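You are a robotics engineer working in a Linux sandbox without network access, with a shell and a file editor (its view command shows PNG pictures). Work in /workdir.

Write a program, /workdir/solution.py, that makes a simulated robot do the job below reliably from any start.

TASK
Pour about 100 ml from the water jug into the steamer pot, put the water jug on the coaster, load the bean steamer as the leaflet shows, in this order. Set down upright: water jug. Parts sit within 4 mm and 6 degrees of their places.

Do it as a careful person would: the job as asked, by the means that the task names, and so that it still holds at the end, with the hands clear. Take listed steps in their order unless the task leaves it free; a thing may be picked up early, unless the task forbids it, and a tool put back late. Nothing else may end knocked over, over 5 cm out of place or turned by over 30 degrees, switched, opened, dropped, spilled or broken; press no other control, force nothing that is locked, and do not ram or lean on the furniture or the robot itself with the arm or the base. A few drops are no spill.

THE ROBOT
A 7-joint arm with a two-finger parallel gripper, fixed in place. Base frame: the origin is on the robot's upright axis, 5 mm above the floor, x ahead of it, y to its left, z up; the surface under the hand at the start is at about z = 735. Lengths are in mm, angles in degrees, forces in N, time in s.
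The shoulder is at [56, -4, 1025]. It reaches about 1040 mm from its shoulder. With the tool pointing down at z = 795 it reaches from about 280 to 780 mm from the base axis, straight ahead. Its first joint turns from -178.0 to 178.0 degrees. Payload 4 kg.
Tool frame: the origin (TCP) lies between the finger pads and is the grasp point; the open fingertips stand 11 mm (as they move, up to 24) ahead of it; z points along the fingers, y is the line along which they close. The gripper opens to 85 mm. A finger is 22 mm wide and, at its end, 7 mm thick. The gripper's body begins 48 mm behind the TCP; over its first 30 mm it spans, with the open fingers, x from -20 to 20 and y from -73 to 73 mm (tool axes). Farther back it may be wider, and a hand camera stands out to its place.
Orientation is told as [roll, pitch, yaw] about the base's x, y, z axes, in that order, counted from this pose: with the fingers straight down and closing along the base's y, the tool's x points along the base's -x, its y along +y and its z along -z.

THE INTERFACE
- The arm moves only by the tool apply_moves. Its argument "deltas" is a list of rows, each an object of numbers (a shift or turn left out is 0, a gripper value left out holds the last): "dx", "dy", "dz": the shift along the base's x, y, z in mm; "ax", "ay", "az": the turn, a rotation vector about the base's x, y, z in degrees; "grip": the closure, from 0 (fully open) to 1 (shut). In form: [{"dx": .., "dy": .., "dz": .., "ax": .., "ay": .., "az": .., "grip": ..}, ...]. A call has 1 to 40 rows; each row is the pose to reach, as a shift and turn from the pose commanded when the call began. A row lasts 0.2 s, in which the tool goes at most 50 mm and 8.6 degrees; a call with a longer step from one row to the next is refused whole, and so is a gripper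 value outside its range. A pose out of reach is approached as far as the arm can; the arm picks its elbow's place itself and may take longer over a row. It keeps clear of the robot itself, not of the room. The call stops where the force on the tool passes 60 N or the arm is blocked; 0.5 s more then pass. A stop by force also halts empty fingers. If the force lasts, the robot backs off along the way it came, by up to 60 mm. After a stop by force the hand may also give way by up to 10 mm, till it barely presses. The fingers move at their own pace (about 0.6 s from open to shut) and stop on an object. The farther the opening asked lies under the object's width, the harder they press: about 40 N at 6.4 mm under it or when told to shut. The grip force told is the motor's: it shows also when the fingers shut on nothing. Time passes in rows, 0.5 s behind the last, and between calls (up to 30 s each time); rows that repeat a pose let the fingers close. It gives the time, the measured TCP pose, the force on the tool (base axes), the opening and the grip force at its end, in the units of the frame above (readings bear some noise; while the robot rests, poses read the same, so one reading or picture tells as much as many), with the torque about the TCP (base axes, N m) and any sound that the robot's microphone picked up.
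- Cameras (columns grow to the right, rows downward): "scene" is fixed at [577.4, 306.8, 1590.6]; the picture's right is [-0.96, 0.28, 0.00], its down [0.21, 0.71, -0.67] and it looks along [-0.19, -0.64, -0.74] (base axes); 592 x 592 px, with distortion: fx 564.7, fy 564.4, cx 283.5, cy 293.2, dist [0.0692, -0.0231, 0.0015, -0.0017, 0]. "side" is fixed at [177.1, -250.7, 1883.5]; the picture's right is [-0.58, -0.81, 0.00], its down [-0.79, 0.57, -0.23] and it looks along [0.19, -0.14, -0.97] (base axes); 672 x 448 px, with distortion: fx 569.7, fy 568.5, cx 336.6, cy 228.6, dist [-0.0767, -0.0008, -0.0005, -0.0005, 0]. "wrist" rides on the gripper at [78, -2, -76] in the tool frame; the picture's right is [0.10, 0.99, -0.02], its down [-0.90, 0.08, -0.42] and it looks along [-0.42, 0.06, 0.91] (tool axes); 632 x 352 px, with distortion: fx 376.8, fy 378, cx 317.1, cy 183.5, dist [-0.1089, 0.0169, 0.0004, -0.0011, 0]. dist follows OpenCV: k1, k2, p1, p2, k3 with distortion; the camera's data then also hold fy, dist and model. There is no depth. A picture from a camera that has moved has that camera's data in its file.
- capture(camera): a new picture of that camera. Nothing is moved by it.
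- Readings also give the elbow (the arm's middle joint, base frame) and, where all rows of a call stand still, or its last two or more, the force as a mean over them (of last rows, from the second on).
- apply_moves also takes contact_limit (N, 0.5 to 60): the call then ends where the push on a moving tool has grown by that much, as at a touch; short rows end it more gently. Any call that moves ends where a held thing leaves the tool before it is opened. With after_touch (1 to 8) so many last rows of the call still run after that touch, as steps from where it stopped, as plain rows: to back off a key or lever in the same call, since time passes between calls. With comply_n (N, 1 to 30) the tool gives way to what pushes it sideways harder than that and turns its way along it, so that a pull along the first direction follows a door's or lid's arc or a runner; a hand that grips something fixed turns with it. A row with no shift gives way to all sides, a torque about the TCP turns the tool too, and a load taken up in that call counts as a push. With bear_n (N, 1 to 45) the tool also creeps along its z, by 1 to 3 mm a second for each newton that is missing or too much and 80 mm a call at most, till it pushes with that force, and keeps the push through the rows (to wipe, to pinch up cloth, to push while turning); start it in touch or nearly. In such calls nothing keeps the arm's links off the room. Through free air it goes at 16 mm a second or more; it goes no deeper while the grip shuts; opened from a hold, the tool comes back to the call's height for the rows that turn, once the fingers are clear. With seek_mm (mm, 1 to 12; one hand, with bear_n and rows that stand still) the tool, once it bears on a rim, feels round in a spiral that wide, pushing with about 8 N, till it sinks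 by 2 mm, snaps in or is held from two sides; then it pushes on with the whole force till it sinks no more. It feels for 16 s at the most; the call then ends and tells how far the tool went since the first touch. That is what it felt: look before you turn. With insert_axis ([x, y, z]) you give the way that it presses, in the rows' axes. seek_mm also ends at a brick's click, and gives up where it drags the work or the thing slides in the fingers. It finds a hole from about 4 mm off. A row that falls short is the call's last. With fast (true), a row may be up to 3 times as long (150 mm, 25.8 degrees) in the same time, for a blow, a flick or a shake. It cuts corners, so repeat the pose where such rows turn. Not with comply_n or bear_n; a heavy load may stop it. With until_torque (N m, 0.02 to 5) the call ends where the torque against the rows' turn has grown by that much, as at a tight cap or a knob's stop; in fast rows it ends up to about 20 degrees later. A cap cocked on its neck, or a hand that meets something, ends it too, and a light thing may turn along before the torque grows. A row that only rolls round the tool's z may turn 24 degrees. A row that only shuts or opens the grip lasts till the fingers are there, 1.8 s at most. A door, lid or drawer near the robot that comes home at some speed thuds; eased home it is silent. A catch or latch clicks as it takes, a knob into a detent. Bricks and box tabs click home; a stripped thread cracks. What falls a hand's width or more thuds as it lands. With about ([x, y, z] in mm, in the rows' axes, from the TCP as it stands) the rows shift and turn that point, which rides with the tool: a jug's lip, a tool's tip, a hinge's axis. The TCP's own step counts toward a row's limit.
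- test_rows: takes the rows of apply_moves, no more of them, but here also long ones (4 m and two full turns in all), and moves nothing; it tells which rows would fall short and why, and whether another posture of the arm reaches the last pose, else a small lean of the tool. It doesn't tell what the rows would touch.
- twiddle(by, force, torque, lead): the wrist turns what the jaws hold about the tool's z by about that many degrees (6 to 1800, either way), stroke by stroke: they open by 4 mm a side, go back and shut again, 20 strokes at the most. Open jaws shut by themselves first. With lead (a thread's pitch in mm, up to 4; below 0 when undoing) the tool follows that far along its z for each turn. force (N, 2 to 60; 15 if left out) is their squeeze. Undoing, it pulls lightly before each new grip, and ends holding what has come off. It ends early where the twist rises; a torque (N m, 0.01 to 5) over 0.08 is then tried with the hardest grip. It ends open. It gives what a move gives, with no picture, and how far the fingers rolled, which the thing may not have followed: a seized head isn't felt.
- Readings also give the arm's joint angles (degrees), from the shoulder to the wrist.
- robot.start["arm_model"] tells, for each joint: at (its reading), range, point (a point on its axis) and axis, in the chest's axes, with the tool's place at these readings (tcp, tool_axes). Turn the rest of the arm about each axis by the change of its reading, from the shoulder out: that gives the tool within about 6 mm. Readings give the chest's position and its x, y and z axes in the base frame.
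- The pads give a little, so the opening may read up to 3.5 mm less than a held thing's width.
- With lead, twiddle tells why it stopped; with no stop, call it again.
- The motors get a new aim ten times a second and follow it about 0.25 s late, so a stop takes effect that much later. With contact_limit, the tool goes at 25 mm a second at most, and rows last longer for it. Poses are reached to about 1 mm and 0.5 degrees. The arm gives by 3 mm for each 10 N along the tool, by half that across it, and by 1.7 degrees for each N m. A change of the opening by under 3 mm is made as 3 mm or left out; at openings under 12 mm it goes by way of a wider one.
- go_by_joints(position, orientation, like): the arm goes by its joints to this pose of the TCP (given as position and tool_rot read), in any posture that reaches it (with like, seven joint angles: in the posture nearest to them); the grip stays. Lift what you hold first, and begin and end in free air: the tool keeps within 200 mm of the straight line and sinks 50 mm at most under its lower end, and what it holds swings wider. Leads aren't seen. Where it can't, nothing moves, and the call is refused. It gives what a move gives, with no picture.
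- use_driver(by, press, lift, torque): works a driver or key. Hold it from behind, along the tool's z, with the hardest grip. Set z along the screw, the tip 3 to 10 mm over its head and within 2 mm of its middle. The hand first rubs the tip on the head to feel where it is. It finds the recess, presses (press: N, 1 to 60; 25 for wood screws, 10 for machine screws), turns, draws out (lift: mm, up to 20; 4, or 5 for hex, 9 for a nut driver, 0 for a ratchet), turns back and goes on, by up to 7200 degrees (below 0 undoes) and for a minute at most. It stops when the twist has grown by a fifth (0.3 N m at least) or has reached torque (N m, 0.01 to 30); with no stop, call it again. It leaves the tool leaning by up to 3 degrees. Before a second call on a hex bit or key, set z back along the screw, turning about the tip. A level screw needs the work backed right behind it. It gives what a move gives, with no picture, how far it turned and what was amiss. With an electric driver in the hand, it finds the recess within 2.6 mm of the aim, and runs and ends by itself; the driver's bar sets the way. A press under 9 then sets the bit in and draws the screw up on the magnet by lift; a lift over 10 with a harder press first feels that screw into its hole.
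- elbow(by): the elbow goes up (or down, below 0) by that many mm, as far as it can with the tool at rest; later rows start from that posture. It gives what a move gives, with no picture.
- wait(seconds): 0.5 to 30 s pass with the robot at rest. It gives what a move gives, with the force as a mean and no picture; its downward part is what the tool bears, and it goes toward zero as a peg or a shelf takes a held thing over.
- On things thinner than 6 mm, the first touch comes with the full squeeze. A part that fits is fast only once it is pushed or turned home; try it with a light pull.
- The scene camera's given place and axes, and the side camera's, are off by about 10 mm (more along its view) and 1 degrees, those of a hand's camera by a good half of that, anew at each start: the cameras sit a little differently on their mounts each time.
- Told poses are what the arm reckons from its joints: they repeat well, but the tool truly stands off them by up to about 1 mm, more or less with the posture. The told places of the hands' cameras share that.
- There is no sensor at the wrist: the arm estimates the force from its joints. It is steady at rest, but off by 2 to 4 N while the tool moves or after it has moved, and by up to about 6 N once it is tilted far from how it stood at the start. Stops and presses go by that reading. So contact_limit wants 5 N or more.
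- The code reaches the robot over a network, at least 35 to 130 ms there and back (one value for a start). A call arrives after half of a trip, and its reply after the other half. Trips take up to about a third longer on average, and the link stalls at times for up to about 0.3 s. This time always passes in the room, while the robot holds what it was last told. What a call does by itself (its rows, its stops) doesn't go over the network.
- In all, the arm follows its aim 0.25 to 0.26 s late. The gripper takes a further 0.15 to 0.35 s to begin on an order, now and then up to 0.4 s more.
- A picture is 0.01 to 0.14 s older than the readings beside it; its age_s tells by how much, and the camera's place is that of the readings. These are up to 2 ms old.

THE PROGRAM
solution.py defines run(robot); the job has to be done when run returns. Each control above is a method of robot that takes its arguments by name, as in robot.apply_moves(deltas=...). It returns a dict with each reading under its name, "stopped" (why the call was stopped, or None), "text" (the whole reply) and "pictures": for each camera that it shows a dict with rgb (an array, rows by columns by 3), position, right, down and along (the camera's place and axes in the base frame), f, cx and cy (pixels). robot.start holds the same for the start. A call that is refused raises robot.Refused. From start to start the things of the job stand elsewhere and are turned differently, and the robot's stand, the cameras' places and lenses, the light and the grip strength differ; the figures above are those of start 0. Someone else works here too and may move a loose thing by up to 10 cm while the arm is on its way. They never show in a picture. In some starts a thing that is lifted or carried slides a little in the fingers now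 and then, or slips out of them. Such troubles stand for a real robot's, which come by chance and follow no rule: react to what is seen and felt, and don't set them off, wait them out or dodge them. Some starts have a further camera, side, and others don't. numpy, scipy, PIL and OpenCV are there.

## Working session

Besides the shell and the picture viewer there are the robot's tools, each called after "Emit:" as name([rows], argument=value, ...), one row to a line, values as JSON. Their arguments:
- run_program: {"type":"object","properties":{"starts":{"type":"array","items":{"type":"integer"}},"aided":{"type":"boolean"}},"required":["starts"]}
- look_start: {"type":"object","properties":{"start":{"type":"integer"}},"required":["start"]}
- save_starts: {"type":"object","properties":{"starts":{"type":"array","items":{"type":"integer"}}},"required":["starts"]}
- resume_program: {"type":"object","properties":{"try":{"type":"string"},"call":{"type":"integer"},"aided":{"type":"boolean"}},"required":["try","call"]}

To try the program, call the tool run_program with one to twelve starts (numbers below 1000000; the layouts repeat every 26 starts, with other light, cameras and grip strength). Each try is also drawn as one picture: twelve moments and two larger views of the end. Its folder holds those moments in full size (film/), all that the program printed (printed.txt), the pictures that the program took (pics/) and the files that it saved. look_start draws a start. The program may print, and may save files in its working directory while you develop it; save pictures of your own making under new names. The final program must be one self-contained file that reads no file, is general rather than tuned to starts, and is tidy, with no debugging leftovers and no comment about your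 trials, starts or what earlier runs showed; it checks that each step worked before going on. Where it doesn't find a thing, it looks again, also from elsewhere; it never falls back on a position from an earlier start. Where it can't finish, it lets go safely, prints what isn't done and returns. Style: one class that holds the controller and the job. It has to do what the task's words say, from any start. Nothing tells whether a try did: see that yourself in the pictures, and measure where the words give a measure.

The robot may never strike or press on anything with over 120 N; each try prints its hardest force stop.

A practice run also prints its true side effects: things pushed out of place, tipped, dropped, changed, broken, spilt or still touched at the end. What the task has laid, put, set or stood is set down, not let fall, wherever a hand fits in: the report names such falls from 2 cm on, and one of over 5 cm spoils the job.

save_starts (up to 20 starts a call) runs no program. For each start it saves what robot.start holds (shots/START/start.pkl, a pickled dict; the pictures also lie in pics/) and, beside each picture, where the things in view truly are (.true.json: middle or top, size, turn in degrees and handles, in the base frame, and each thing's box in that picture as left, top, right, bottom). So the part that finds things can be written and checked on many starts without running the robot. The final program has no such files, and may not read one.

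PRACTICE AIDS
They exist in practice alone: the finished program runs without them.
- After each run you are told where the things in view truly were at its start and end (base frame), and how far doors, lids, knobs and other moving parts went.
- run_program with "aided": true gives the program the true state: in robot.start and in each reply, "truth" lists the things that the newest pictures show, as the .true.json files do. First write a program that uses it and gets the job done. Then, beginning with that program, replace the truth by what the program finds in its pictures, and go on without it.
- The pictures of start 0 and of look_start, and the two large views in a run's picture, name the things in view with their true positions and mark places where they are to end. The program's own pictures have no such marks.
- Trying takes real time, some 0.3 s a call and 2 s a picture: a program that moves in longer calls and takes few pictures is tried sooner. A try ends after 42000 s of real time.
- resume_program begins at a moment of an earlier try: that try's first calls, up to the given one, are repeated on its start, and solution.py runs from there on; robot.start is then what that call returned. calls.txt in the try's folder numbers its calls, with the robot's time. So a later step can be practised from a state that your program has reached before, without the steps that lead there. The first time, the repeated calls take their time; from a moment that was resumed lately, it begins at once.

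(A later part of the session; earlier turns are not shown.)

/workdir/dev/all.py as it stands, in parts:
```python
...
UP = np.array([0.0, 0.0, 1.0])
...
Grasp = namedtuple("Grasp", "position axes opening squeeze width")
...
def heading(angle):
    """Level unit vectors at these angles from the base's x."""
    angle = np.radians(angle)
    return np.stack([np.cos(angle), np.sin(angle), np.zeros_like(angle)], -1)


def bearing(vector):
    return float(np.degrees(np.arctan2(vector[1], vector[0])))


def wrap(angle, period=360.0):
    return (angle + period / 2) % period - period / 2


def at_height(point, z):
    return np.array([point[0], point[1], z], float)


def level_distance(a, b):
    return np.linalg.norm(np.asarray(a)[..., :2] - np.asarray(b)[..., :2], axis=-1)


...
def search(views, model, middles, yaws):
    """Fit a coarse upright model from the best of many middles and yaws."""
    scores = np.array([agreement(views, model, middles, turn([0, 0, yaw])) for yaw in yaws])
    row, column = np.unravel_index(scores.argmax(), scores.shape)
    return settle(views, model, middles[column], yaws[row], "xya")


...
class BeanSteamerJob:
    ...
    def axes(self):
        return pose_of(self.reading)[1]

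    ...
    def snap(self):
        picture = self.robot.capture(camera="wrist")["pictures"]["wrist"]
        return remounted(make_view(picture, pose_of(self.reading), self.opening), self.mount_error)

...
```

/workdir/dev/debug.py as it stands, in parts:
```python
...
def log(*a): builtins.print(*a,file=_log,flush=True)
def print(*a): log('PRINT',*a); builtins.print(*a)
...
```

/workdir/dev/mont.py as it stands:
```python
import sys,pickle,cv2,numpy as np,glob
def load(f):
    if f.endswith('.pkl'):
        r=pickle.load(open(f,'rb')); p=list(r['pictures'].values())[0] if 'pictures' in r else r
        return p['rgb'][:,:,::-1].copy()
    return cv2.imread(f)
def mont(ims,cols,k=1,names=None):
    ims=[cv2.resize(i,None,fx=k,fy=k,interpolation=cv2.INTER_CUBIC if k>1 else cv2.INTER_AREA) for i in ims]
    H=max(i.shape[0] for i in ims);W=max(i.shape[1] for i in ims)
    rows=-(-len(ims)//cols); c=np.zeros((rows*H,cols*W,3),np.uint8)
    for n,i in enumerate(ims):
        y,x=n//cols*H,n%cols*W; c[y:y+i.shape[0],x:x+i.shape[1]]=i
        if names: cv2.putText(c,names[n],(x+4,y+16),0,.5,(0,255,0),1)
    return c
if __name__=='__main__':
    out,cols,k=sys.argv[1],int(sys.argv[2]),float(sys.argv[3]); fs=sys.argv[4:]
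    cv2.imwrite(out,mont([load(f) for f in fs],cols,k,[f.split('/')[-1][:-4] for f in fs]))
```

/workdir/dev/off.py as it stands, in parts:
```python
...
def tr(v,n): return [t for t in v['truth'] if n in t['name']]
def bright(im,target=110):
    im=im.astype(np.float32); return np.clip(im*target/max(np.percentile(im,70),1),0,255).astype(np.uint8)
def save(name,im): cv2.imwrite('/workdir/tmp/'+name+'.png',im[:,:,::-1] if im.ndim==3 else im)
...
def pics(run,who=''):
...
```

```bash
cd /workdir && awk '/PIC61 /,/PIC65 /' runs/018_start88/log.txt | dev/f 160; echo;  awk '/PIC80 /,/PIC83 /' runs/018_start93/log.txt | dev/f 160
```

```text
#314 PIC61 load_bundle/locate/inspect_bundle/look/picture_from/snap
 = inspect_bundle settle <[630.1 -0.2 752.8] 70.0 q0.66> moved [-0. -1.4 0. ] -0.0
 = inspect_bundle settle <[552.5 17.5 752.8] 5.0 q0.64> moved [0.4 1.2 0. ] -25.0
 = inspect_bundle settle <[630.1 -0.2 752.8] 70.0 q0.66> moved [-0. 0.1 0. ] -2.0
 = inspect_bundle second bundle (<[630.1 -0.2 752.8] 70.0 q0.66>, view) err [ 1.1 -1.2 -6.2] -0.0 tilt 0
 = choose second bundle (180, 0, 0) 
 = choose second bundle (180, 0, 0) 
#315 take/set_opening t 578.2 [603.7, -18.0, 862.6] [0.3, 28.8, -139.6] F [1.5, 2.0, 0.8] w 35.2 0.0 
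#316 travel/glide t 580.0 [603.6, -17.9, 954.4] [0.4, 28.8, -139.6] F [1.1, 0.9, 0.6] w 35.2 0.1 
#317 travel/sweep t 585.4 [630.1, -0.5, 953.2] [-0.1, 0.1, 69.7] F [0.9, 0.3, 0.2] w 35.2 0.0 
#318 travel/raise_elbow t 587.0 [630.1, -0.7, 953.1] [-0.1, 0.1, 69.7] F [1.8, -0.4, -0.1] w 35.2 0.0 
#319 travel/glide t 589.0 [629.8, -0.2, 828.2] [0.0, 0.1, 70.2] F [1.1, -1.1, 1.9] w 35.2 0.1 
#320 PIC62 load_bundle/take_bundle/take/snap
#321 take/glide t 590.3 [629.8, -0.2, 818.1] [0.1, 0.1, 69.7] F [1.4, 0.2, 2.8] w 35.2 0.1 
#322 feel/glide t 593.7 [630.5, 0.0, 773.5] [0.0, -0.4, 70.2] F [0.5, -1.0, 0.0] w 35.2 0.0 
#323 take/set_opening t 594.9 [630.5, 0.0, 773.7] [0.0, -0.4, 70.2] F [0.5, -1.1, 0.2] w 24.0 18.3 
 = take second bundle None <[630. -0.2 757.8] 69.9 q0.62>err [ 1. -1.2 -1.2] -0.1 tilt 0
#324 take_bundle/glide t 596.9 [630.6, -0.4, 814.3] [0.0, -0.4, 70.2] F [0.4, 0.0, 0.1] w 24.0 18.5 
#325 travel/glide t 598.9 [630.2, -0.1, 954.2] [0.0, -0.4, 70.2] F [1.4, -0.4, -0.4] w 24.0 17.5 
#326 travel/sweep t 604.1 [630.4, 123.0, 953.1] [11.8, 0.3, -144.2] F [0.8, -1.8, -0.1] w 24.0 18.3 
#327 travel/raise_elbow t 605.0 [630.5, 122.8, 953.0] [11.8, 0.3, -144.3] F [0.8, -1.8, 0.0] w 24.0 18.1 
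#328 travel/glide t 606.7 [630.7, 123.2, 897.1] [11.8, 0.3, -144.3] F [0.4, 0.6, 1.0] w 24.0 18.1 
#329 PIC63 load_bundle/lay_bundle/snap
 = INHAND second bundle [ 0. -2.1 -0.4] tilt 11
 = see_basket fit_divided_basket <[605.1 160.2 798.8] 171.5 q0.46> 
 = slide_seen 0.00 
#330 lay_bundle/glide t 607.9 [631.2, 123.4, 893.9] [12.0, -0.2, -144.3] F [-1.4, 0.3, 1.1] w 24.0 18.2 
#331 feel/glide t 613.4 [630.7, 123.2, 833.0] [12.1, -0.1, -144.3] F [2.1, -0.5, 2.3] w 24.0 18.0 STOP touch r24
#332 feel/glide t 614.8 [629.9, 123.1, 839.1] [12.1, -0.1, -144.3] F [1.8, -0.1, 1.0] w 24.0 17.8 
#333 feel/glide t 616.7 [631.3, 123.7, 832.9] [12.0, 0.2, -144.2] F [1.6, 0.8, 2.4] w 24.0 18.2 STOP touch r6
 = lower 3.21 
#334 release/set_opening t 617.9 [631.9, 123.9, 838.0] [11.8, 0.6, -144.2] F [2.7, 1.2, 6.0] w 28.7 0.2 
#335 release/glide t 620.7 [630.2, 123.3, 893.0] [11.8, 0.2, -144.3] F [1.9, -0.1, 1.2] w 28.7 0.0 
#336 travel/glide t 622.3 [630.1, 123.3, 953.9] [11.8, 0.2, -144.3] F [0.7, 0.0, -1.0] w 28.7 0.1 
#337 travel/sweep t 624.5 [601.2, 118.4, 953.7] [0.2, 28.6, -167.7] F [0.6, 0.4, 1.9] w 28.7 0.0 
#338 travel/glide t 626.0 [601.4, 118.0, 923.6] [-0.2, 29.0, -168.3] F [0.7, 0.3, 1.0] w 28.7 0.0 
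#339 picture_from/set_opening t 627.8 [601.5, 118.2, 923.5] [-0.2, 28.9, -168.3] F [0.4, 0.0, 0.8] w 85.2 0.1 
#340 PIC64 load_bundle/locate/inspect_bundle/look/picture_from/snap
 = inspect_bundle settle <[578.3 69.2 752.8] 136.8 q0.18> moved [ 6.9 -5.1 0. ] -3.2
 = inspect_bundle settle <[630.2 117.9 814.1] 28.3 q0.60> moved [0.3 1.5 0. ] -1.7
 = inspect_bundle settle <[559.8 136.6 814.1] 132.4 q0.41> moved [1.9 2.3 0. ] 2.4
 = inspect_bundle settle <[584.9 119.4 814.1] 171.7 q0.29> moved [-6. 6.1 0. ] 1.7
 = inspect_bundle settle <[630.2 117.9 814.1] 28.3 q0.60> moved [-2.7 -3. 0. ] 0.3
 = inspect_bundle second bundle (<[630.2 117.9 814.1] 28.3 q0.60>, view) err [ 0.2 -0.1 -0.9] -0.7 tilt 0
 = see_basket fit_divided_basket <[605.9 157.4 798.8] 166.6 q0.52> 
#341 take/set_opening t 629.7 [601.5, 118.2, 923.6] [-0.2, 28.9, -168.3] F [0.5, 0.1, 0.9] w 30.8 0.2 
#342 travel/glide t 631.1 [601.3, 117.3, 953.9] [-0.2, 28.9, -168.3] F [-0.3, 1.7, 0.8] w 30.8 0.0 
#343 travel/sweep t 633.1 [625.2, 127.6, 954.1] [8.3, 0.3, -151.7] F [0.6, -0.1, 0.7] w 30.8 0.1 
#344 travel/glide t 634.8 [625.3, 127.6, 890.0] [8.0, 0.1, -151.8] F [1.0, -0.8, -0.1] w 30.8 0.1 
#345 PIC65 load_bundle/take_bundle/take/snap

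#464 PIC80 load_bundle/locate/inspect_bundle/look/picture_from/snap
 = inspect_bundle settle <[596.3 161.1 750.3] 31.2 q0.65> moved [ 1.3 -0.9 0. ] 1.2
 = inspect_bundle settle <[596.3 161.1 750.3] 31.3 q0.65> moved [-0.2 0.6 0. ] -0.7
 = inspect_bundle fourth bundle (<[596.3 161.1 750.3] 31.3 q0.65>, view) err [ 0.3 -0.9 2.3] 0.3 tilt 0
 = choose fourth bundle (0, 0, 0) 
 = choose fourth bundle (0, 0, 0) 
#465 take/set_opening t 843.0 [556.6, 151.7, 874.3] [0.2, 22.4, -163.2] F [0.3, 3.1, 1.2] w 35.3 0.1 
#466 travel/glide t 844.6 [557.2, 151.6, 951.3] [0.1, 22.4, -163.2] F [1.0, 4.2, -0.2] w 35.3 0.1 
#467 travel/sweep t 846.5 [595.8, 161.0, 952.2] [0.0, -0.1, -148.9] F [1.5, 3.6, -0.3] w 35.3 0.4 
#468 travel/glide t 848.5 [596.3, 161.4, 824.5] [0.1, 0.1, -148.5] F [1.5, 0.6, 1.4] w 35.3 0.2 
#469 PIC81 load_bundle/take_bundle/take/snap
#470 take/glide t 850.1 [596.9, 161.7, 809.3] [0.0, -0.3, -149.0] F [-0.1, 1.2, 0.9] w 35.3 0.1 
#471 feel/glide t 853.6 [596.3, 161.3, 762.4] [0.1, 0.1, -149.5] F [0.7, 1.9, 0.5] w 35.3 0.1 
#472 take/set_opening t 854.8 [596.4, 161.3, 762.7] [0.1, 0.1, -149.5] F [0.7, 2.0, 0.6] w 23.2 27.8 
 = take fourth bundle None <[596.4 161.2 747.7] 30.9 q0.62>err [ 0.4 -0.8 -0.3] -0.1 tilt 0
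#473 take_bundle/glide t 856.8 [596.0, 160.2, 803.6] [0.1, 0.2, -149.5] F [0.2, 1.2, -0.9] w 23.2 28.0 
#474 travel/glide t 859.1 [595.7, 160.7, 950.9] [0.1, 0.1, -149.5] F [1.2, 2.0, -0.4] w 23.2 28.1 
#475 travel/sweep t 862.9 [705.5, -18.7, 951.0] [-12.3, 0.1, 112.6] F [-0.5, 4.1, 0.2] w 23.2 28.2 
#476 travel/raise_elbow t 864.2 [705.8, -19.3, 951.2] [-12.3, 0.1, 112.7] F [0.3, 2.5, -1.0] w 23.2 27.4 
#477 travel/glide t 865.8 [705.3, -19.0, 894.2] [-11.8, 0.1, 112.2] F [0.8, 3.0, 0.1] w 23.2 27.7 
#478 PIC82 load_bundle/lay_bundle/snap
 = INHAND fourth bundle [-0.8 0.5 -0.1] tilt 12
 = see_basket fit_divided_basket <[662.7 -36.7 796.3] 157.0 q0.52> 
 = slide_seen 0.00 
#479 lay_bundle/glide t 867.0 [705.9, -19.0, 890.8] [-11.9, 0.1, 112.2] F [0.4, 3.9, 0.2] w 23.2 27.5 
#480 feel/glide t 872.4 [706.1, -18.7, 830.0] [-11.9, 0.1, 111.7] F [-1.3, 2.9, 0.8] w 23.2 27.2 STOP touch r24
#481 feel/glide t 873.9 [706.1, -19.0, 836.1] [-11.8, -0.3, 111.8] F [0.0, 1.9, 0.3] w 23.2 27.1 
#482 feel/glide t 875.8 [706.6, -17.6, 831.1] [-11.9, 0.2, 112.1] F [0.6, 1.9, 0.9] w 23.2 28.2 STOP touch r6
 = lower 4.75 
#483 release/set_opening t 877.0 [705.8, -18.2, 832.4] [-11.9, 0.2, 112.1] F [1.9, 5.1, 3.4] w 28.8 0.1 
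#484 release/glide t 879.8 [705.8, -18.5, 891.2] [-12.0, 0.2, 112.1] F [1.3, 2.3, -1.9] w 28.8 0.0 
#485 travel/glide t 881.4 [705.3, -19.0, 951.6] [-12.0, 0.2, 112.1] F [0.4, 2.2, -1.1] w 28.8 0.0 
#486 travel/sweep t 884.5 [668.2, -12.5, 951.2] [0.3, 22.4, 178.5] F [-1.2, 2.9, -0.1] w 28.8 0.0 
#487 travel/glide t 885.5 [668.7, -13.2, 938.3] [-0.2, 22.3, 178.3] F [-1.4, 2.8, 1.3] w 28.8 0.0 
#488 picture_from/set_opening t 887.1 [668.3, -13.3, 937.4] [-0.2, 22.3, 178.3] F [-1.1, 2.5, 1.6] w 85.1 0.1 
#489 PIC83 load_bundle/locate/inspect_bundle/look/picture_from/snap
```

```bash
cd /workdir && cat dev/beans.py; cat > dev/beans2.py <<'E'
exec(open('/workdir/dev/off.py').read())
import os
rows=[]
for r in sorted(glob.glob('/workdir/runs/'+sys.argv[1])):
    try: V=pics(os.path.basename(r))
    except Exception: continue
    L=open(r+'/log.txt').read()
    for a,b in zip(V,V[1:]):
        m=re.search(r'PIC%d \S*lay_bundle/snap(.*?)PIC'%a['i'],L,re.S)
        if not m or 'release' not in m.group(1): continue
        s=m.group(1);low=float(re.search(r'= lower +(\S+)',s).group(1))
        g=lambda l:[np.array(eval(x)) for x in re.findall(r'\[[^\]]*\]',l)[:3]]
        ls=[l for l in s.split('\n') if l.startswith('#')];k=[i for i,l in enumerate(ls) if 'release/set' in l][0]
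        p0,_,f0=g(ls[k-1]);p1,_,f1=g(ls[k])
        A,B=tr(a,'basket')[0],tr(b,'basket')[0];c=np.array(A['centre']);out=at_height(p0-c,0);out/=np.linalg.norm(out);tan=np.cross(UP,out)
        u=min(tr(b,'bundle'),key=lambda u:level_distance(u['centre'],p0));d=np.array(u['centre'])-B['centre']
        h=min(tr(a,'bundle'),key=lambda u:np.linalg.norm(u['centre']-a['pose'][0]));e=np.array(h['centre'])+p0-a['pose'][0]-c
        o=heading(B['yaw']+45+90*np.floor((bearing(d)-B['yaw'])/90))
        re_=abs(Grasp(*a['held']).axes[2,1])>0.03
        rows.append((re_,low,(p0-c)@out,np.degrees(np.arcsin(abs(a['pose'][1][2,1]))),e@out-49.5,e[2]+30-15.3,(p1-p0)[2],(np.array(B['centre'])-c)@out,(np.array(B['centre'])-c)@tan,wrap(B['yaw']-A['yaw']),d@o-49.5,d@np.cross(UP,o),wrap(u['yaw']-bearing(o)-90,180)))
        if len(sys.argv)>2 or np.hypot(*rows[-1][7:9])>2.5: print(os.path.basename(r),a['i'],' '.join('%5.1f'%x for x in rows[-1]))
R=np.array(rows,float);print('regrasp low tcp_r lean bundle_dr bundle_dz jump push_r push_t twist err_r err_t err_a')
for k in (0,1):
    S=R[R[:,0]==k]
    if len(S): print(len(S),S.mean(0).round(1),S.std(0).round(1))
E
python3 dev/beans2.py '01[68]*'; python3 dev/beans2.py '018*' | tail -2
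```

```text
exec(open('/workdir/dev/off.py').read())
for run in sorted(glob.glob('/workdir/runs/'+sys.argv[1])):
    M=pickle.load(open(run+'/meta.pkl','rb'))[0];out=[]
    for a,b in zip(M,M[1:]):
        if 'lay_bundle' in a['who'] and 'lay_bundle' not in b['who'] and tr(a,'basket') and tr(b,'basket'):
            A,B=tr(a,'basket')[0],tr(b,'basket')[0];c=np.array(B['centre'])
            o=B['yaw']+45+90*np.floor((bearing(a['pose'][0]-c)-B['yaw'])/90);F=np.array([heading(o),heading(o+90)])
            t=min(tr(b,'bundle'),key=lambda t:level_distance(t['centre'],c+49.5*F[0]))
            d=F@(c-A['centre']);e=F@(t['centre']-c)-[49.5,0]
            out.append(f"push {d[0]:.0f},{d[1]:.0f} err {e[0]:.1f},{e[1]:.1f} {wrap(t['yaw']-o-90,180):.0f}deg"+(f" tilt{t['tilt']}" if t['tilt'] else ''))
    print(run.split('/')[-1],' | '.join(out))
016_start37 52   0.0   4.7  43.0  11.9  -3.9   5.1   0.4  -3.6  -0.6   0.0   0.6  -2.2   0.0
016_start37 67   1.0   0.5  43.9  11.8  -2.3   0.1   0.3  -3.1   0.5   0.0  -0.7  -0.4  -1.0Traceback (most recent call last):
  File "/workdir/dev/beans2.py", line 15, in <module>
    A,B=tr(a,'basket')[0],tr(b,'basket')[0];c=np.array(A['centre']);out=at_height(p0-c,0);out/=np.linalg.norm(out);tan=np.cross(UP,out)
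                          ~~~~~~~~~~~~~~^^^
IndexError: list index out of range
Traceback (most recent call last):
  File "/workdir/dev/beans2.py", line 15, in <module>
    A,B=tr(a,'basket')[0],tr(b,'basket')[0];c=np.array(A['centre']);out=at_height(p0-c,0);out/=np.linalg.norm(out);tan=np.cross(UP,out)
                          ~~~~~~~~~~~~~~^^^
IndexError: list index out of range
```

```bash
cd /workdir && sed -i "s/if not m or 'release' not in m.group(1): continue/if not m or 'release' not in m.group(1) or not (tr(a,'basket') and tr(b,'basket')): continue/" dev/beans2.py; python3 dev/beans2.py '016*'; python3 dev/beans2.py '018*' all
```

```text
016_start37 52   0.0   4.7  43.0  11.9  -3.9   5.1   0.4  -3.6  -0.6   0.0   0.6  -2.2   0.0
016_start37 67   1.0   0.5  43.9  11.8  -2.3   0.1   0.3  -3.1   0.5   0.0  -0.7  -0.4  -1.0
regrasp low tcp_r lean bundle_dr bundle_dz jump push_r push_t twist err_r err_t err_a
23 [ 0.   3.3 44.  11.9 -2.2  3.5  0.7 -1.2 -0.2  0.  -1.4  0.2  0.2] [0.  0.6 0.9 0.2 0.9 0.8 0.3 0.8 0.7 0.2 1.2 1.  0.8]
14 [ 1.   0.1 44.5 11.9 -1.1  0.4  0.6 -0.8  0.2  0.1 -0.9  0.9 -0.1] [0.  0.6 1.  0.1 0.9 0.4 0.5 1.  0.5 0.3 0.9 1.5 0.5]
018_start78 55   0.0   3.2  46.8  11.8  -0.6   3.0   1.0   1.2   0.7   0.0   1.7   0.4   0.0
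018_start78 59   0.0   2.5  46.9  12.2   0.3   4.1   1.0   0.0   0.0   0.0   0.5  -0.4   0.0
018_start78 63   0.0   2.4  45.0  11.6  -1.0   2.0   1.3   0.0   0.0   0.0   1.5  -0.6   0.0
018_start78 67   0.0   3.3  45.8  11.7  -0.9   3.9   1.2   0.0   0.0   0.0   2.0  -2.8   1.0
018_start78 70   1.0   0.5  43.8  12.1  -0.6  -0.1   0.1   0.0   0.0   0.0  -2.8  -1.7   0.0
018_start80 54   0.0   2.6  45.8  12.0  -0.2   3.2   1.2   1.0   0.0   0.0   1.5  -1.1   0.0
018_start80 58   0.0   2.8  46.7  11.7  -0.3   4.4   1.3   0.0   0.0   0.0   0.5  -0.1   0.0
018_start80 62   0.0   2.4  44.7  12.0  -1.9   2.2   1.2   0.0   0.0   0.0   1.5  -0.1   0.0
018_start80 66   0.0   3.1  47.7  11.9   1.0   3.0   1.4   1.0   0.1   0.0   2.5  -1.1  -1.0
018_start85 63   0.0   2.0  45.6  11.8   0.0   1.1   0.9  -0.7  -0.7   0.0   0.7   0.4   0.0
018_start85 69   0.0   1.6  46.7  11.8  -0.1   2.3   1.1   0.0   0.0   0.0   0.1   1.1   0.0
018_start85 73   0.0   0.8  45.3  12.0  -0.8   1.5   0.6   0.0   0.0   0.0   1.4  -0.4   0.0
018_start85 77   0.0   1.1  45.9  11.9  -0.8   1.8   1.0   0.0   0.0   0.0  -0.7  -1.0   0.0
018_start86 59   0.0   3.4  46.6  11.9  -0.7   2.3   1.0   0.0   0.0   0.0   1.5   0.3   1.0
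018_start86 63   0.0   3.7  46.1  11.9  -0.8   2.5   1.0   0.0   0.0   0.0   2.4   0.9   1.0
018_start86 67   0.0   3.3  46.2  11.9   0.9   1.9   1.0   0.0   0.0   0.0   2.4   0.9   2.0
018_start86 71   0.0   4.0  44.8  12.0  -0.9   3.1   0.7  -0.6   0.8   0.0   1.3  -1.1   0.0
018_start87 54   0.0   1.9  47.1  11.9  -0.6   2.9   1.0   2.1  -0.6   0.0   2.1   0.2   0.0
018_start87 58   0.0   2.0  46.3  12.0  -0.2   4.0   1.0  -0.7   0.7   0.0   2.1   0.2   0.0
018_start87 62   0.0   1.1  45.9  11.9  -0.6   2.2   0.6   0.7   0.7   0.0   1.4   0.9   0.0
018_start87 68   0.0   1.9  45.9  12.0   0.4   2.6   0.8   0.0   0.0   0.0   2.1   0.2   1.0
018_start88 59   0.0   3.4  45.2  12.2  -0.9   3.2   1.2   0.0   0.0   0.0   1.3   0.2   0.0
018_start88 63   0.0   3.2  47.6  11.8   0.7   3.5   5.1   4.4  -0.8  -4.0  -2.3   0.0  -3.0
018_start88 66   1.0  -0.3  45.0  11.9   0.2  -0.1  -0.1   0.0   0.0   0.0  -0.4   1.2   0.0
018_start88 70   0.0   3.2  44.7  12.2  -1.4   3.4   1.2   0.9  -0.5   0.0  -2.3   0.0   0.0
018_start88 76   0.0   3.4  46.8  11.7   0.1   3.3   1.0   0.0   0.0   0.0   0.4   0.6   2.0
018_start88 84   1.0   0.2  44.0  11.8   0.5  -0.7   0.0   0.0   0.0   0.0  -0.6  -1.1   0.0
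018_start90 63   0.0   3.6  44.9  11.9  -1.1   2.4   0.6   0.0   0.0   0.0   0.8  -0.9  -1.0
018_start90 67   0.0   2.5  45.7  11.9   0.2   1.5   0.9   0.0   0.0   0.0   1.6  -0.2   0.0
018_start90 71   0.0   3.1  46.7  12.0   0.1   2.9   1.0   0.8   0.6   0.0   0.2  -0.1  -1.0
018_start90 77   0.0   3.6  45.2  11.6  -1.5   3.0   0.8   0.0   0.0   0.0  -2.0  -0.6   0.0
018_start93 63   0.0   3.5  45.4  11.7  -1.5   2.9   1.2   0.0   0.0   0.0   1.2   0.0   0.0
018_start93 67   0.0   2.8  47.6  12.0   0.6   2.9   1.3   0.0   0.0   0.0   3.4   0.2  -1.0
018_start93 70   1.0   0.9  47.2  12.1   0.9   1.6   0.0   0.0   0.0   0.0   0.8  -0.9   0.0
018_start93 76   0.0   3.8  43.7  11.9  -2.4   5.0   0.8  -0.9   0.4   0.0  -2.0   0.2   0.0
018_start93 82   0.0   4.8  47.9  11.8   1.6   4.6   1.3   0.5   4.1   0.0   0.6  -4.1   0.0
018_start93 85   1.0   0.3  45.9  12.0   0.4  -0.8   0.0   0.0   0.0   0.0   0.3   0.4   0.0
018_start93 90   1.0   0.1  46.9  11.8   0.5   0.2  -0.1   0.0   0.0   0.0  -0.1  -0.5  -1.0
018_start93 94   1.0   0.7  41.7  11.9  -0.9   0.0   0.2   0.0   0.0   0.0  -2.0   0.2  -1.0
regrasp low tcp_r lean bundle_dr bundle_dz jump push_r push_t twist err_r err_t err_a
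32 [ 0.   2.8 46.  11.9 -0.4  2.9  1.1  0.3  0.2 -0.1  0.9 -0.2  0. ] [0.  0.9 1.  0.2 0.9 0.9 0.7 1.  0.8 0.7 1.4 1.  0.9]
7 [ 1.   0.3 44.9 11.9  0.2  0.   0.   0.   0.   0.  -0.7 -0.4 -0.3] [0.  0.4 1.8 0.1 0.6 0.7 0.1 0.  0.  0.  1.2 0.9 0.5]
```

```bash
cd /workdir && grep -H "SLID" runs/01[5-8]*/log.txt | grep -v "jug\|lid" | sed -E 's/runs\///; s/\/log.txt: += INHAND SLID//; s/  +/ /g' ; for s in 018_start90 018_start93 016_start34; do echo $s; grep -n -B7 -A14 -m1 "slipped" runs/$s/log.txt | cut -d- -f2- | dev/f 150 | grep -v "travel/\(glide\|raise\).* 0\.[0-9] *$"; done
```

```text
015_start39 blue divider [-1.1 2.5 -0.3] tilt 0
015_start39 yellow divider [ 1.2 -2. 1.3] tilt 2
015_start39 third bundle [ 2.8 -0.5 0. ] tilt 12
015_start53 basket [-0.9 0.7 3.2] tilt 1
015_start53 basket [-1.6 0.6 2.6] tilt 0
015_start53 yellow divider [0.7 0.5 2.8] tilt 3
016_start34 basket [-0.6 -1.3 7.7] tilt 1
016_start34 basket [-0.5 -1.5 7.7] tilt 0
016_start56 second bundle [ 2.1 -2. -0.4] tilt 4
016_start56 second bundle [ 3.2 -1.2 -0.7] tilt 5
016_start56 second bundle [ 3.7 -1. -0.2] tilt 3
016_start58 yellow divider [0.4 0.8 2.9] tilt 5
018_start90 basket [ 0.1 -1.1 4.9] tilt 1
018_start90 basket [ 0.1 -0.8 5. ] tilt 0
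018_start93 yellow divider [-0.5 -2.9 -0.2] tilt 0
018_start93 second bundle [-0.6 -3.3 -1.6] tilt 1
018_start90
#240 take/glide t 423.4 [574.5, -297.1, 835.8] [0.1, 0.0, -174.2] F [-0.5, 0.0, 0.3] w 16.0 0.0 
#241 feel/glide t 426.7 [574.3, -297.8, 789.4] [0.1, 0.0, -174.2] F [-2.0, 0.4, 0.3] w 16.0 0.0 
#242 take/set_opening t 427.9 [574.2, -297.9, 790.6] [0.1, 0.0, -174.2] F [-2.1, 0.3, 0.3] w 4.1 19.9 
 = take blue divider None <[ 557.7 -299.3 784. ] 5.7 q0.74>err [ 0.7 -0.3 -1. ] -0.3 tilt 0
#243 insert_divider/glide t 429.9 [574.7, -298.1, 819.9] [0.1, 0.0, -174.2] F [-0.7, 0.1, -1.0] w 4.1 20.4 
#244 travel/glide t 431.8 [574.5, -298.1, 951.2] [0.1, 0.1, -174.2] F [-0.9, -0.3, -0.6] w 4.1 20.3 
#245 travel/sweep t 433.6 [604.1, -228.6, 951.2] [0.1, 0.1, 152.4] F [-1.3, -0.4, -0.4] w 0.0 19.1 STOP stopped in row 6: the held thing left the tool
340:PRINT Trying to put in the blue divider: it slipped out of the fingers.
#246 let_go/glide t 436.4 [603.7, -228.4, 1011.0] [0.0, 0.1, 152.6] F [0.1, -0.8, -1.1] w 0.0 18.9 
#247 let_go/glide t 437.3 [603.7, -228.4, 1011.0] [0.0, 0.0, 152.6] F [-0.2, -0.8, -1.2] w 0.0 19.5 
#248 travel/sweep t 439.5 [514.3, -305.1, 951.6] [0.3, 24.1, -174.5] F [-0.9, 0.5, 0.6] w 0.0 18.4 
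#249 travel/raise_elbow t 440.4 [514.3, -305.1, 951.5] [0.3, 24.0, -174.6] F [-0.9, 0.5, 0.6] w 0.0 18.9 
#250 travel/glide t 441.8 [513.6, -304.6, 914.2] [-0.2, 24.2, -174.3] F [-1.3, -0.2, 2.3] w 0.0 18.6 
#251 picture_from/set_opening t 443.2 [513.6, -304.5, 914.3] [-0.2, 24.2, -174.2] F [-1.3, -0.2, 2.3] w 84.8 0.0 
#252 PIC53 insert_divider/locate/inspect_divider/look/picture_from/snap
 = inspect_divider settle <[ 578.3 -251.4 784. ] 165.3 q0.69> moved [1.1 1.5 0. ] 0.3
 = inspect_divider blue divider (<[ 578.3 -251.4 784. ] 165.3 q0.69>, view) err [ 0.3 -0.4 -1. ] 0.3 tilt 0
#254 travel/sweep t 446.3 [535.7, -241.3, 951.6] [-0.2, 24.0, 165.1] F [-1.6, -0.8, 1.1] w 84.8 0.0 
#256 PIC54 insert_divider/locate/inspect_divider/look/picture_from/snap
 = inspect_divider settle <[ 577.3 -250.8 784. ] 165.4 q0.74> moved [-0.9 0.6 0. ] 0.4
018_start93
#234 take/glide t 426.3 [612.8, -267.7, 835.1] [0.2, -0.1, 169.8] F [0.5, 1.9, 1.5] w 15.7 0.1 
#235 feel/glide t 429.7 [614.5, -267.5, 790.0] [-0.3, -0.2, 169.8] F [-1.6, 2.4, 0.8] w 15.7 0.0 
#236 take/set_opening t 431.0 [614.5, -267.5, 790.3] [-0.3, -0.2, 169.8] F [-1.4, 2.5, 0.8] w 4.0 91.3 
 = take blue divider None <[ 597.1 -264.7 784.3] 169.8 q0.78>err [ 0.1 -1.7 -0.7] -0.2 tilt 0
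#237 insert_divider/glide t 433.0 [614.4, -267.8, 820.7] [-0.3, -0.2, 169.8] F [-0.3, 1.9, -0.7] w 4.0 91.3 
#238 travel/glide t 435.0 [614.7, -268.1, 951.5] [-0.3, -0.2, 169.8] F [1.2, 0.9, 0.2] w 4.0 91.4 
#239 travel/sweep t 436.6 [642.5, -191.4, 951.0] [-0.2, -0.3, -165.6] F [-0.4, 2.7, 0.8] w 0.0 76.2 STOP stopped in row 5: the held thing left the too
338:PRINT Trying to put in the blue divider: it slipped out of the fingers.
#240 let_go/glide t 439.4 [642.3, -190.9, 1011.3] [-0.3, -0.2, -165.7] F [-1.8, 1.0, -0.7] w 0.0 76.0 
#241 let_go/glide t 440.4 [642.3, -191.0, 1011.0] [-0.3, -0.2, -165.7] F [-1.8, 1.1, -0.6] w 0.0 76.5 
#242 travel/sweep t 443.2 [558.6, -254.5, 951.8] [-0.1, 22.5, 169.9] F [0.7, 3.1, 1.5] w 0.0 76.1 
#243 travel/glide t 445.4 [557.2, -254.1, 920.2] [-0.1, 22.5, 169.8] F [1.7, 2.7, -0.4] w 0.0 76.1 
#244 picture_from/set_opening t 447.0 [557.6, -254.5, 920.6] [0.1, 22.0, 170.0] F [0.7, 3.7, 0.9] w 85.1 0.0 
#245 PIC53 insert_divider/locate/inspect_divider/look/picture_from/snap
 = inspect_divider settle <[ 611.2 -236.8 784.3] 0.5 q0.78> moved [0.6 0.8 0. ] 0.5
 = inspect_divider settle <[ 616.2 -285.9 784.3] 1.1 q0.23> moved [-4.9 2.8 0. ] 1.1
 = inspect_divider settle <[726.8 -94.6 784.3] 6.1 q0.30> moved [ 3.8 -1. 0. ] -1.4
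 = inspect_divider blue divider (<[ 611.2 -236.8 784.3] 0.5 q0.78>, view) err [ 0.2 -1.8 -0.7] 0.5 tilt 0
#247 travel/sweep t 450.2 [570.6, -234.0, 950.6] [0.1, 22.9, -179.8] F [-0.8, 2.0, 0.7] w 85.1 0.0 
#249 PIC54 insert_divider/locate/inspect_divider/look/picture_from/snap
016_start34
#227 PIC52 insert_divider/take/snap
#228 take/glide t 414.6 [629.6, -108.3, 830.2] [0.2, -0.2, 170.0] F [0.3, -0.6, -0.5] w 15.9 0.0 
#229 feel/glide t 417.9 [629.8, -109.5, 785.1] [0.2, -0.2, 170.0] F [-0.7, -1.0, -0.5] w 15.9 0.0 
#230 take/set_opening t 419.3 [629.8, -109.2, 785.0] [0.1, 0.0, 170.1] F [-0.2, -0.8, -0.4] w 4.1 39.8 
 = take blue divider None <[ 612.6 -106.1 779. ] 170.0 q0.77>err [-0.4 -0.1 -1. ] 0.0 tilt 0
#231 insert_divider/glide t 421.3 [629.2, -109.0, 814.8] [0.1, 0.1, 170.1] F [0.8, 0.2, 0.2] w 4.1 39.8 
#232 travel/glide t 422.8 [629.8, -108.7, 925.8] [0.1, 0.2, 170.0] F [-0.2, 0.1, -0.5] w 0.0 33.9 STOP stopped in row 6: the held thing left the tool;
325:PRINT Trying to put in the blue divider: it slipped out of the fingers.
#233 let_go/glide t 424.8 [629.7, -108.7, 965.9] [0.1, 0.1, 170.0] F [1.8, 0.0, -0.2] w 0.0 33.5 
#234 let_go/glide t 425.8 [629.7, -108.7, 965.6] [0.1, 0.0, 170.0] F [1.9, 0.0, -0.2] w 0.0 33.5 
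#235 travel/sweep t 427.6 [561.8, -95.7, 946.6] [-0.3, 23.2, 170.1] F [1.1, -1.7, 0.5] w 0.0 34.0 
#236 travel/raise_elbow t 428.5 [561.9, -96.1, 946.3] [-0.3, 23.0, 170.0] F [1.1, -1.6, -0.2] w 0.0 34.3 
#237 travel/glide t 429.9 [562.1, -95.2, 906.7] [0.4, 22.7, 170.4] F [-0.2, -0.1, -1.3] w 0.0 33.9 
#238 picture_from/set_opening t 431.5 [562.2, -95.4, 906.6] [0.5, 22.7, 170.4] F [-0.3, -0.4, -1.1] w 85.1 0.0 
#239 PIC53 insert_divider/locate/inspect_divider/look/picture_from/snap
 = inspect_divider settle <[ 612.4 -105. 779. ] 170.3 q0.77> moved [-0.2 -0.4 0. ] 0.3
 = inspect_divider settle <[ 597. -168.2 779. ] 171.4 q0.18> moved [ 5.4 -0.6 0. ] 1.4
 = inspect_divider blue divider (<[ 612.4 -105. 779. ] 170.3 q0.77>, view) err [ 0.4 0. -1. ] 0.3 tilt 0
 = choose blue divider (180, 0) 
#240 take/set_opening t 433.3 [562.2, -95.4, 906.6] [0.5, 22.7, 170.4] F [-0.3, -0.4, -1.1] w 15.9 0.1 
#242 travel/sweep t 436.6 [629.2, -107.9, 945.7] [-0.2, 0.2, 170.2] F [0.9, 1.3, -0.6] w 15.9 0.0 
```

```bash
cd /workdir && grep -h "left the tool" runs/01*/log.txt | sed -E 's/.*STOP//' | cut -c1-250; python3 - <<'E'
exec(open('dev/off.py').read())
ims=[]
for r in ('90','93'):
    for v in pics('018*'+r,'insert'):
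        if v['i'] in (51,53): ims.append(bright(v['rgb'])); print([(u['name'][:9],u['centre'],u['yaw'],u['tilt']) for u in tr(v,'divider')+tr(v,'board')])
save('a',np.vstack([np.hstack(ims[i:i+2]) for i in range(0,4,2)]))
E
```

```text
 stopped in row 6: the held thing left the tool; the commanded pose is now the measured one  
 stopped in row 7: the held thing left the tool; the commanded pose is now the measured one  
 stopped in row 6: the held thing left the tool; the commanded pose is now the measured one  
 stopped in row 5: the held thing left the tool; the commanded pose is now the measured one  
[('steamer d', [557.0, -299.0, 765.0], -174.0, 0), ('steamer d', [562.0, -339.0, 765.0], -174.0, 7), ('small cut', [555.0, -279.0, 748.0], -84.0, 0)]
[('steamer d', [578.0, -251.0, 765.0], 165.0, 0), ('steamer d', [562.0, -339.0, 765.0], -174.0, 7), ('small cut', [555.0, -279.0, 748.0], -84.0, 0)]
[('steamer d', [597.0, -263.0, 765.0], 170.0, 0), ('steamer d', [586.0, -302.0, 765.0], 170.0, 7), ('small cut', [601.0, -243.0, 748.0], -100.0, 0)]
[('steamer d', [611.0, -235.0, 765.0], -180.0, 0), ('steamer d', [586.0, -302.0, 765.0], 170.0, 7), ('small cut', [601.0, -243.0, 748.0], -100.0, 0)]
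```

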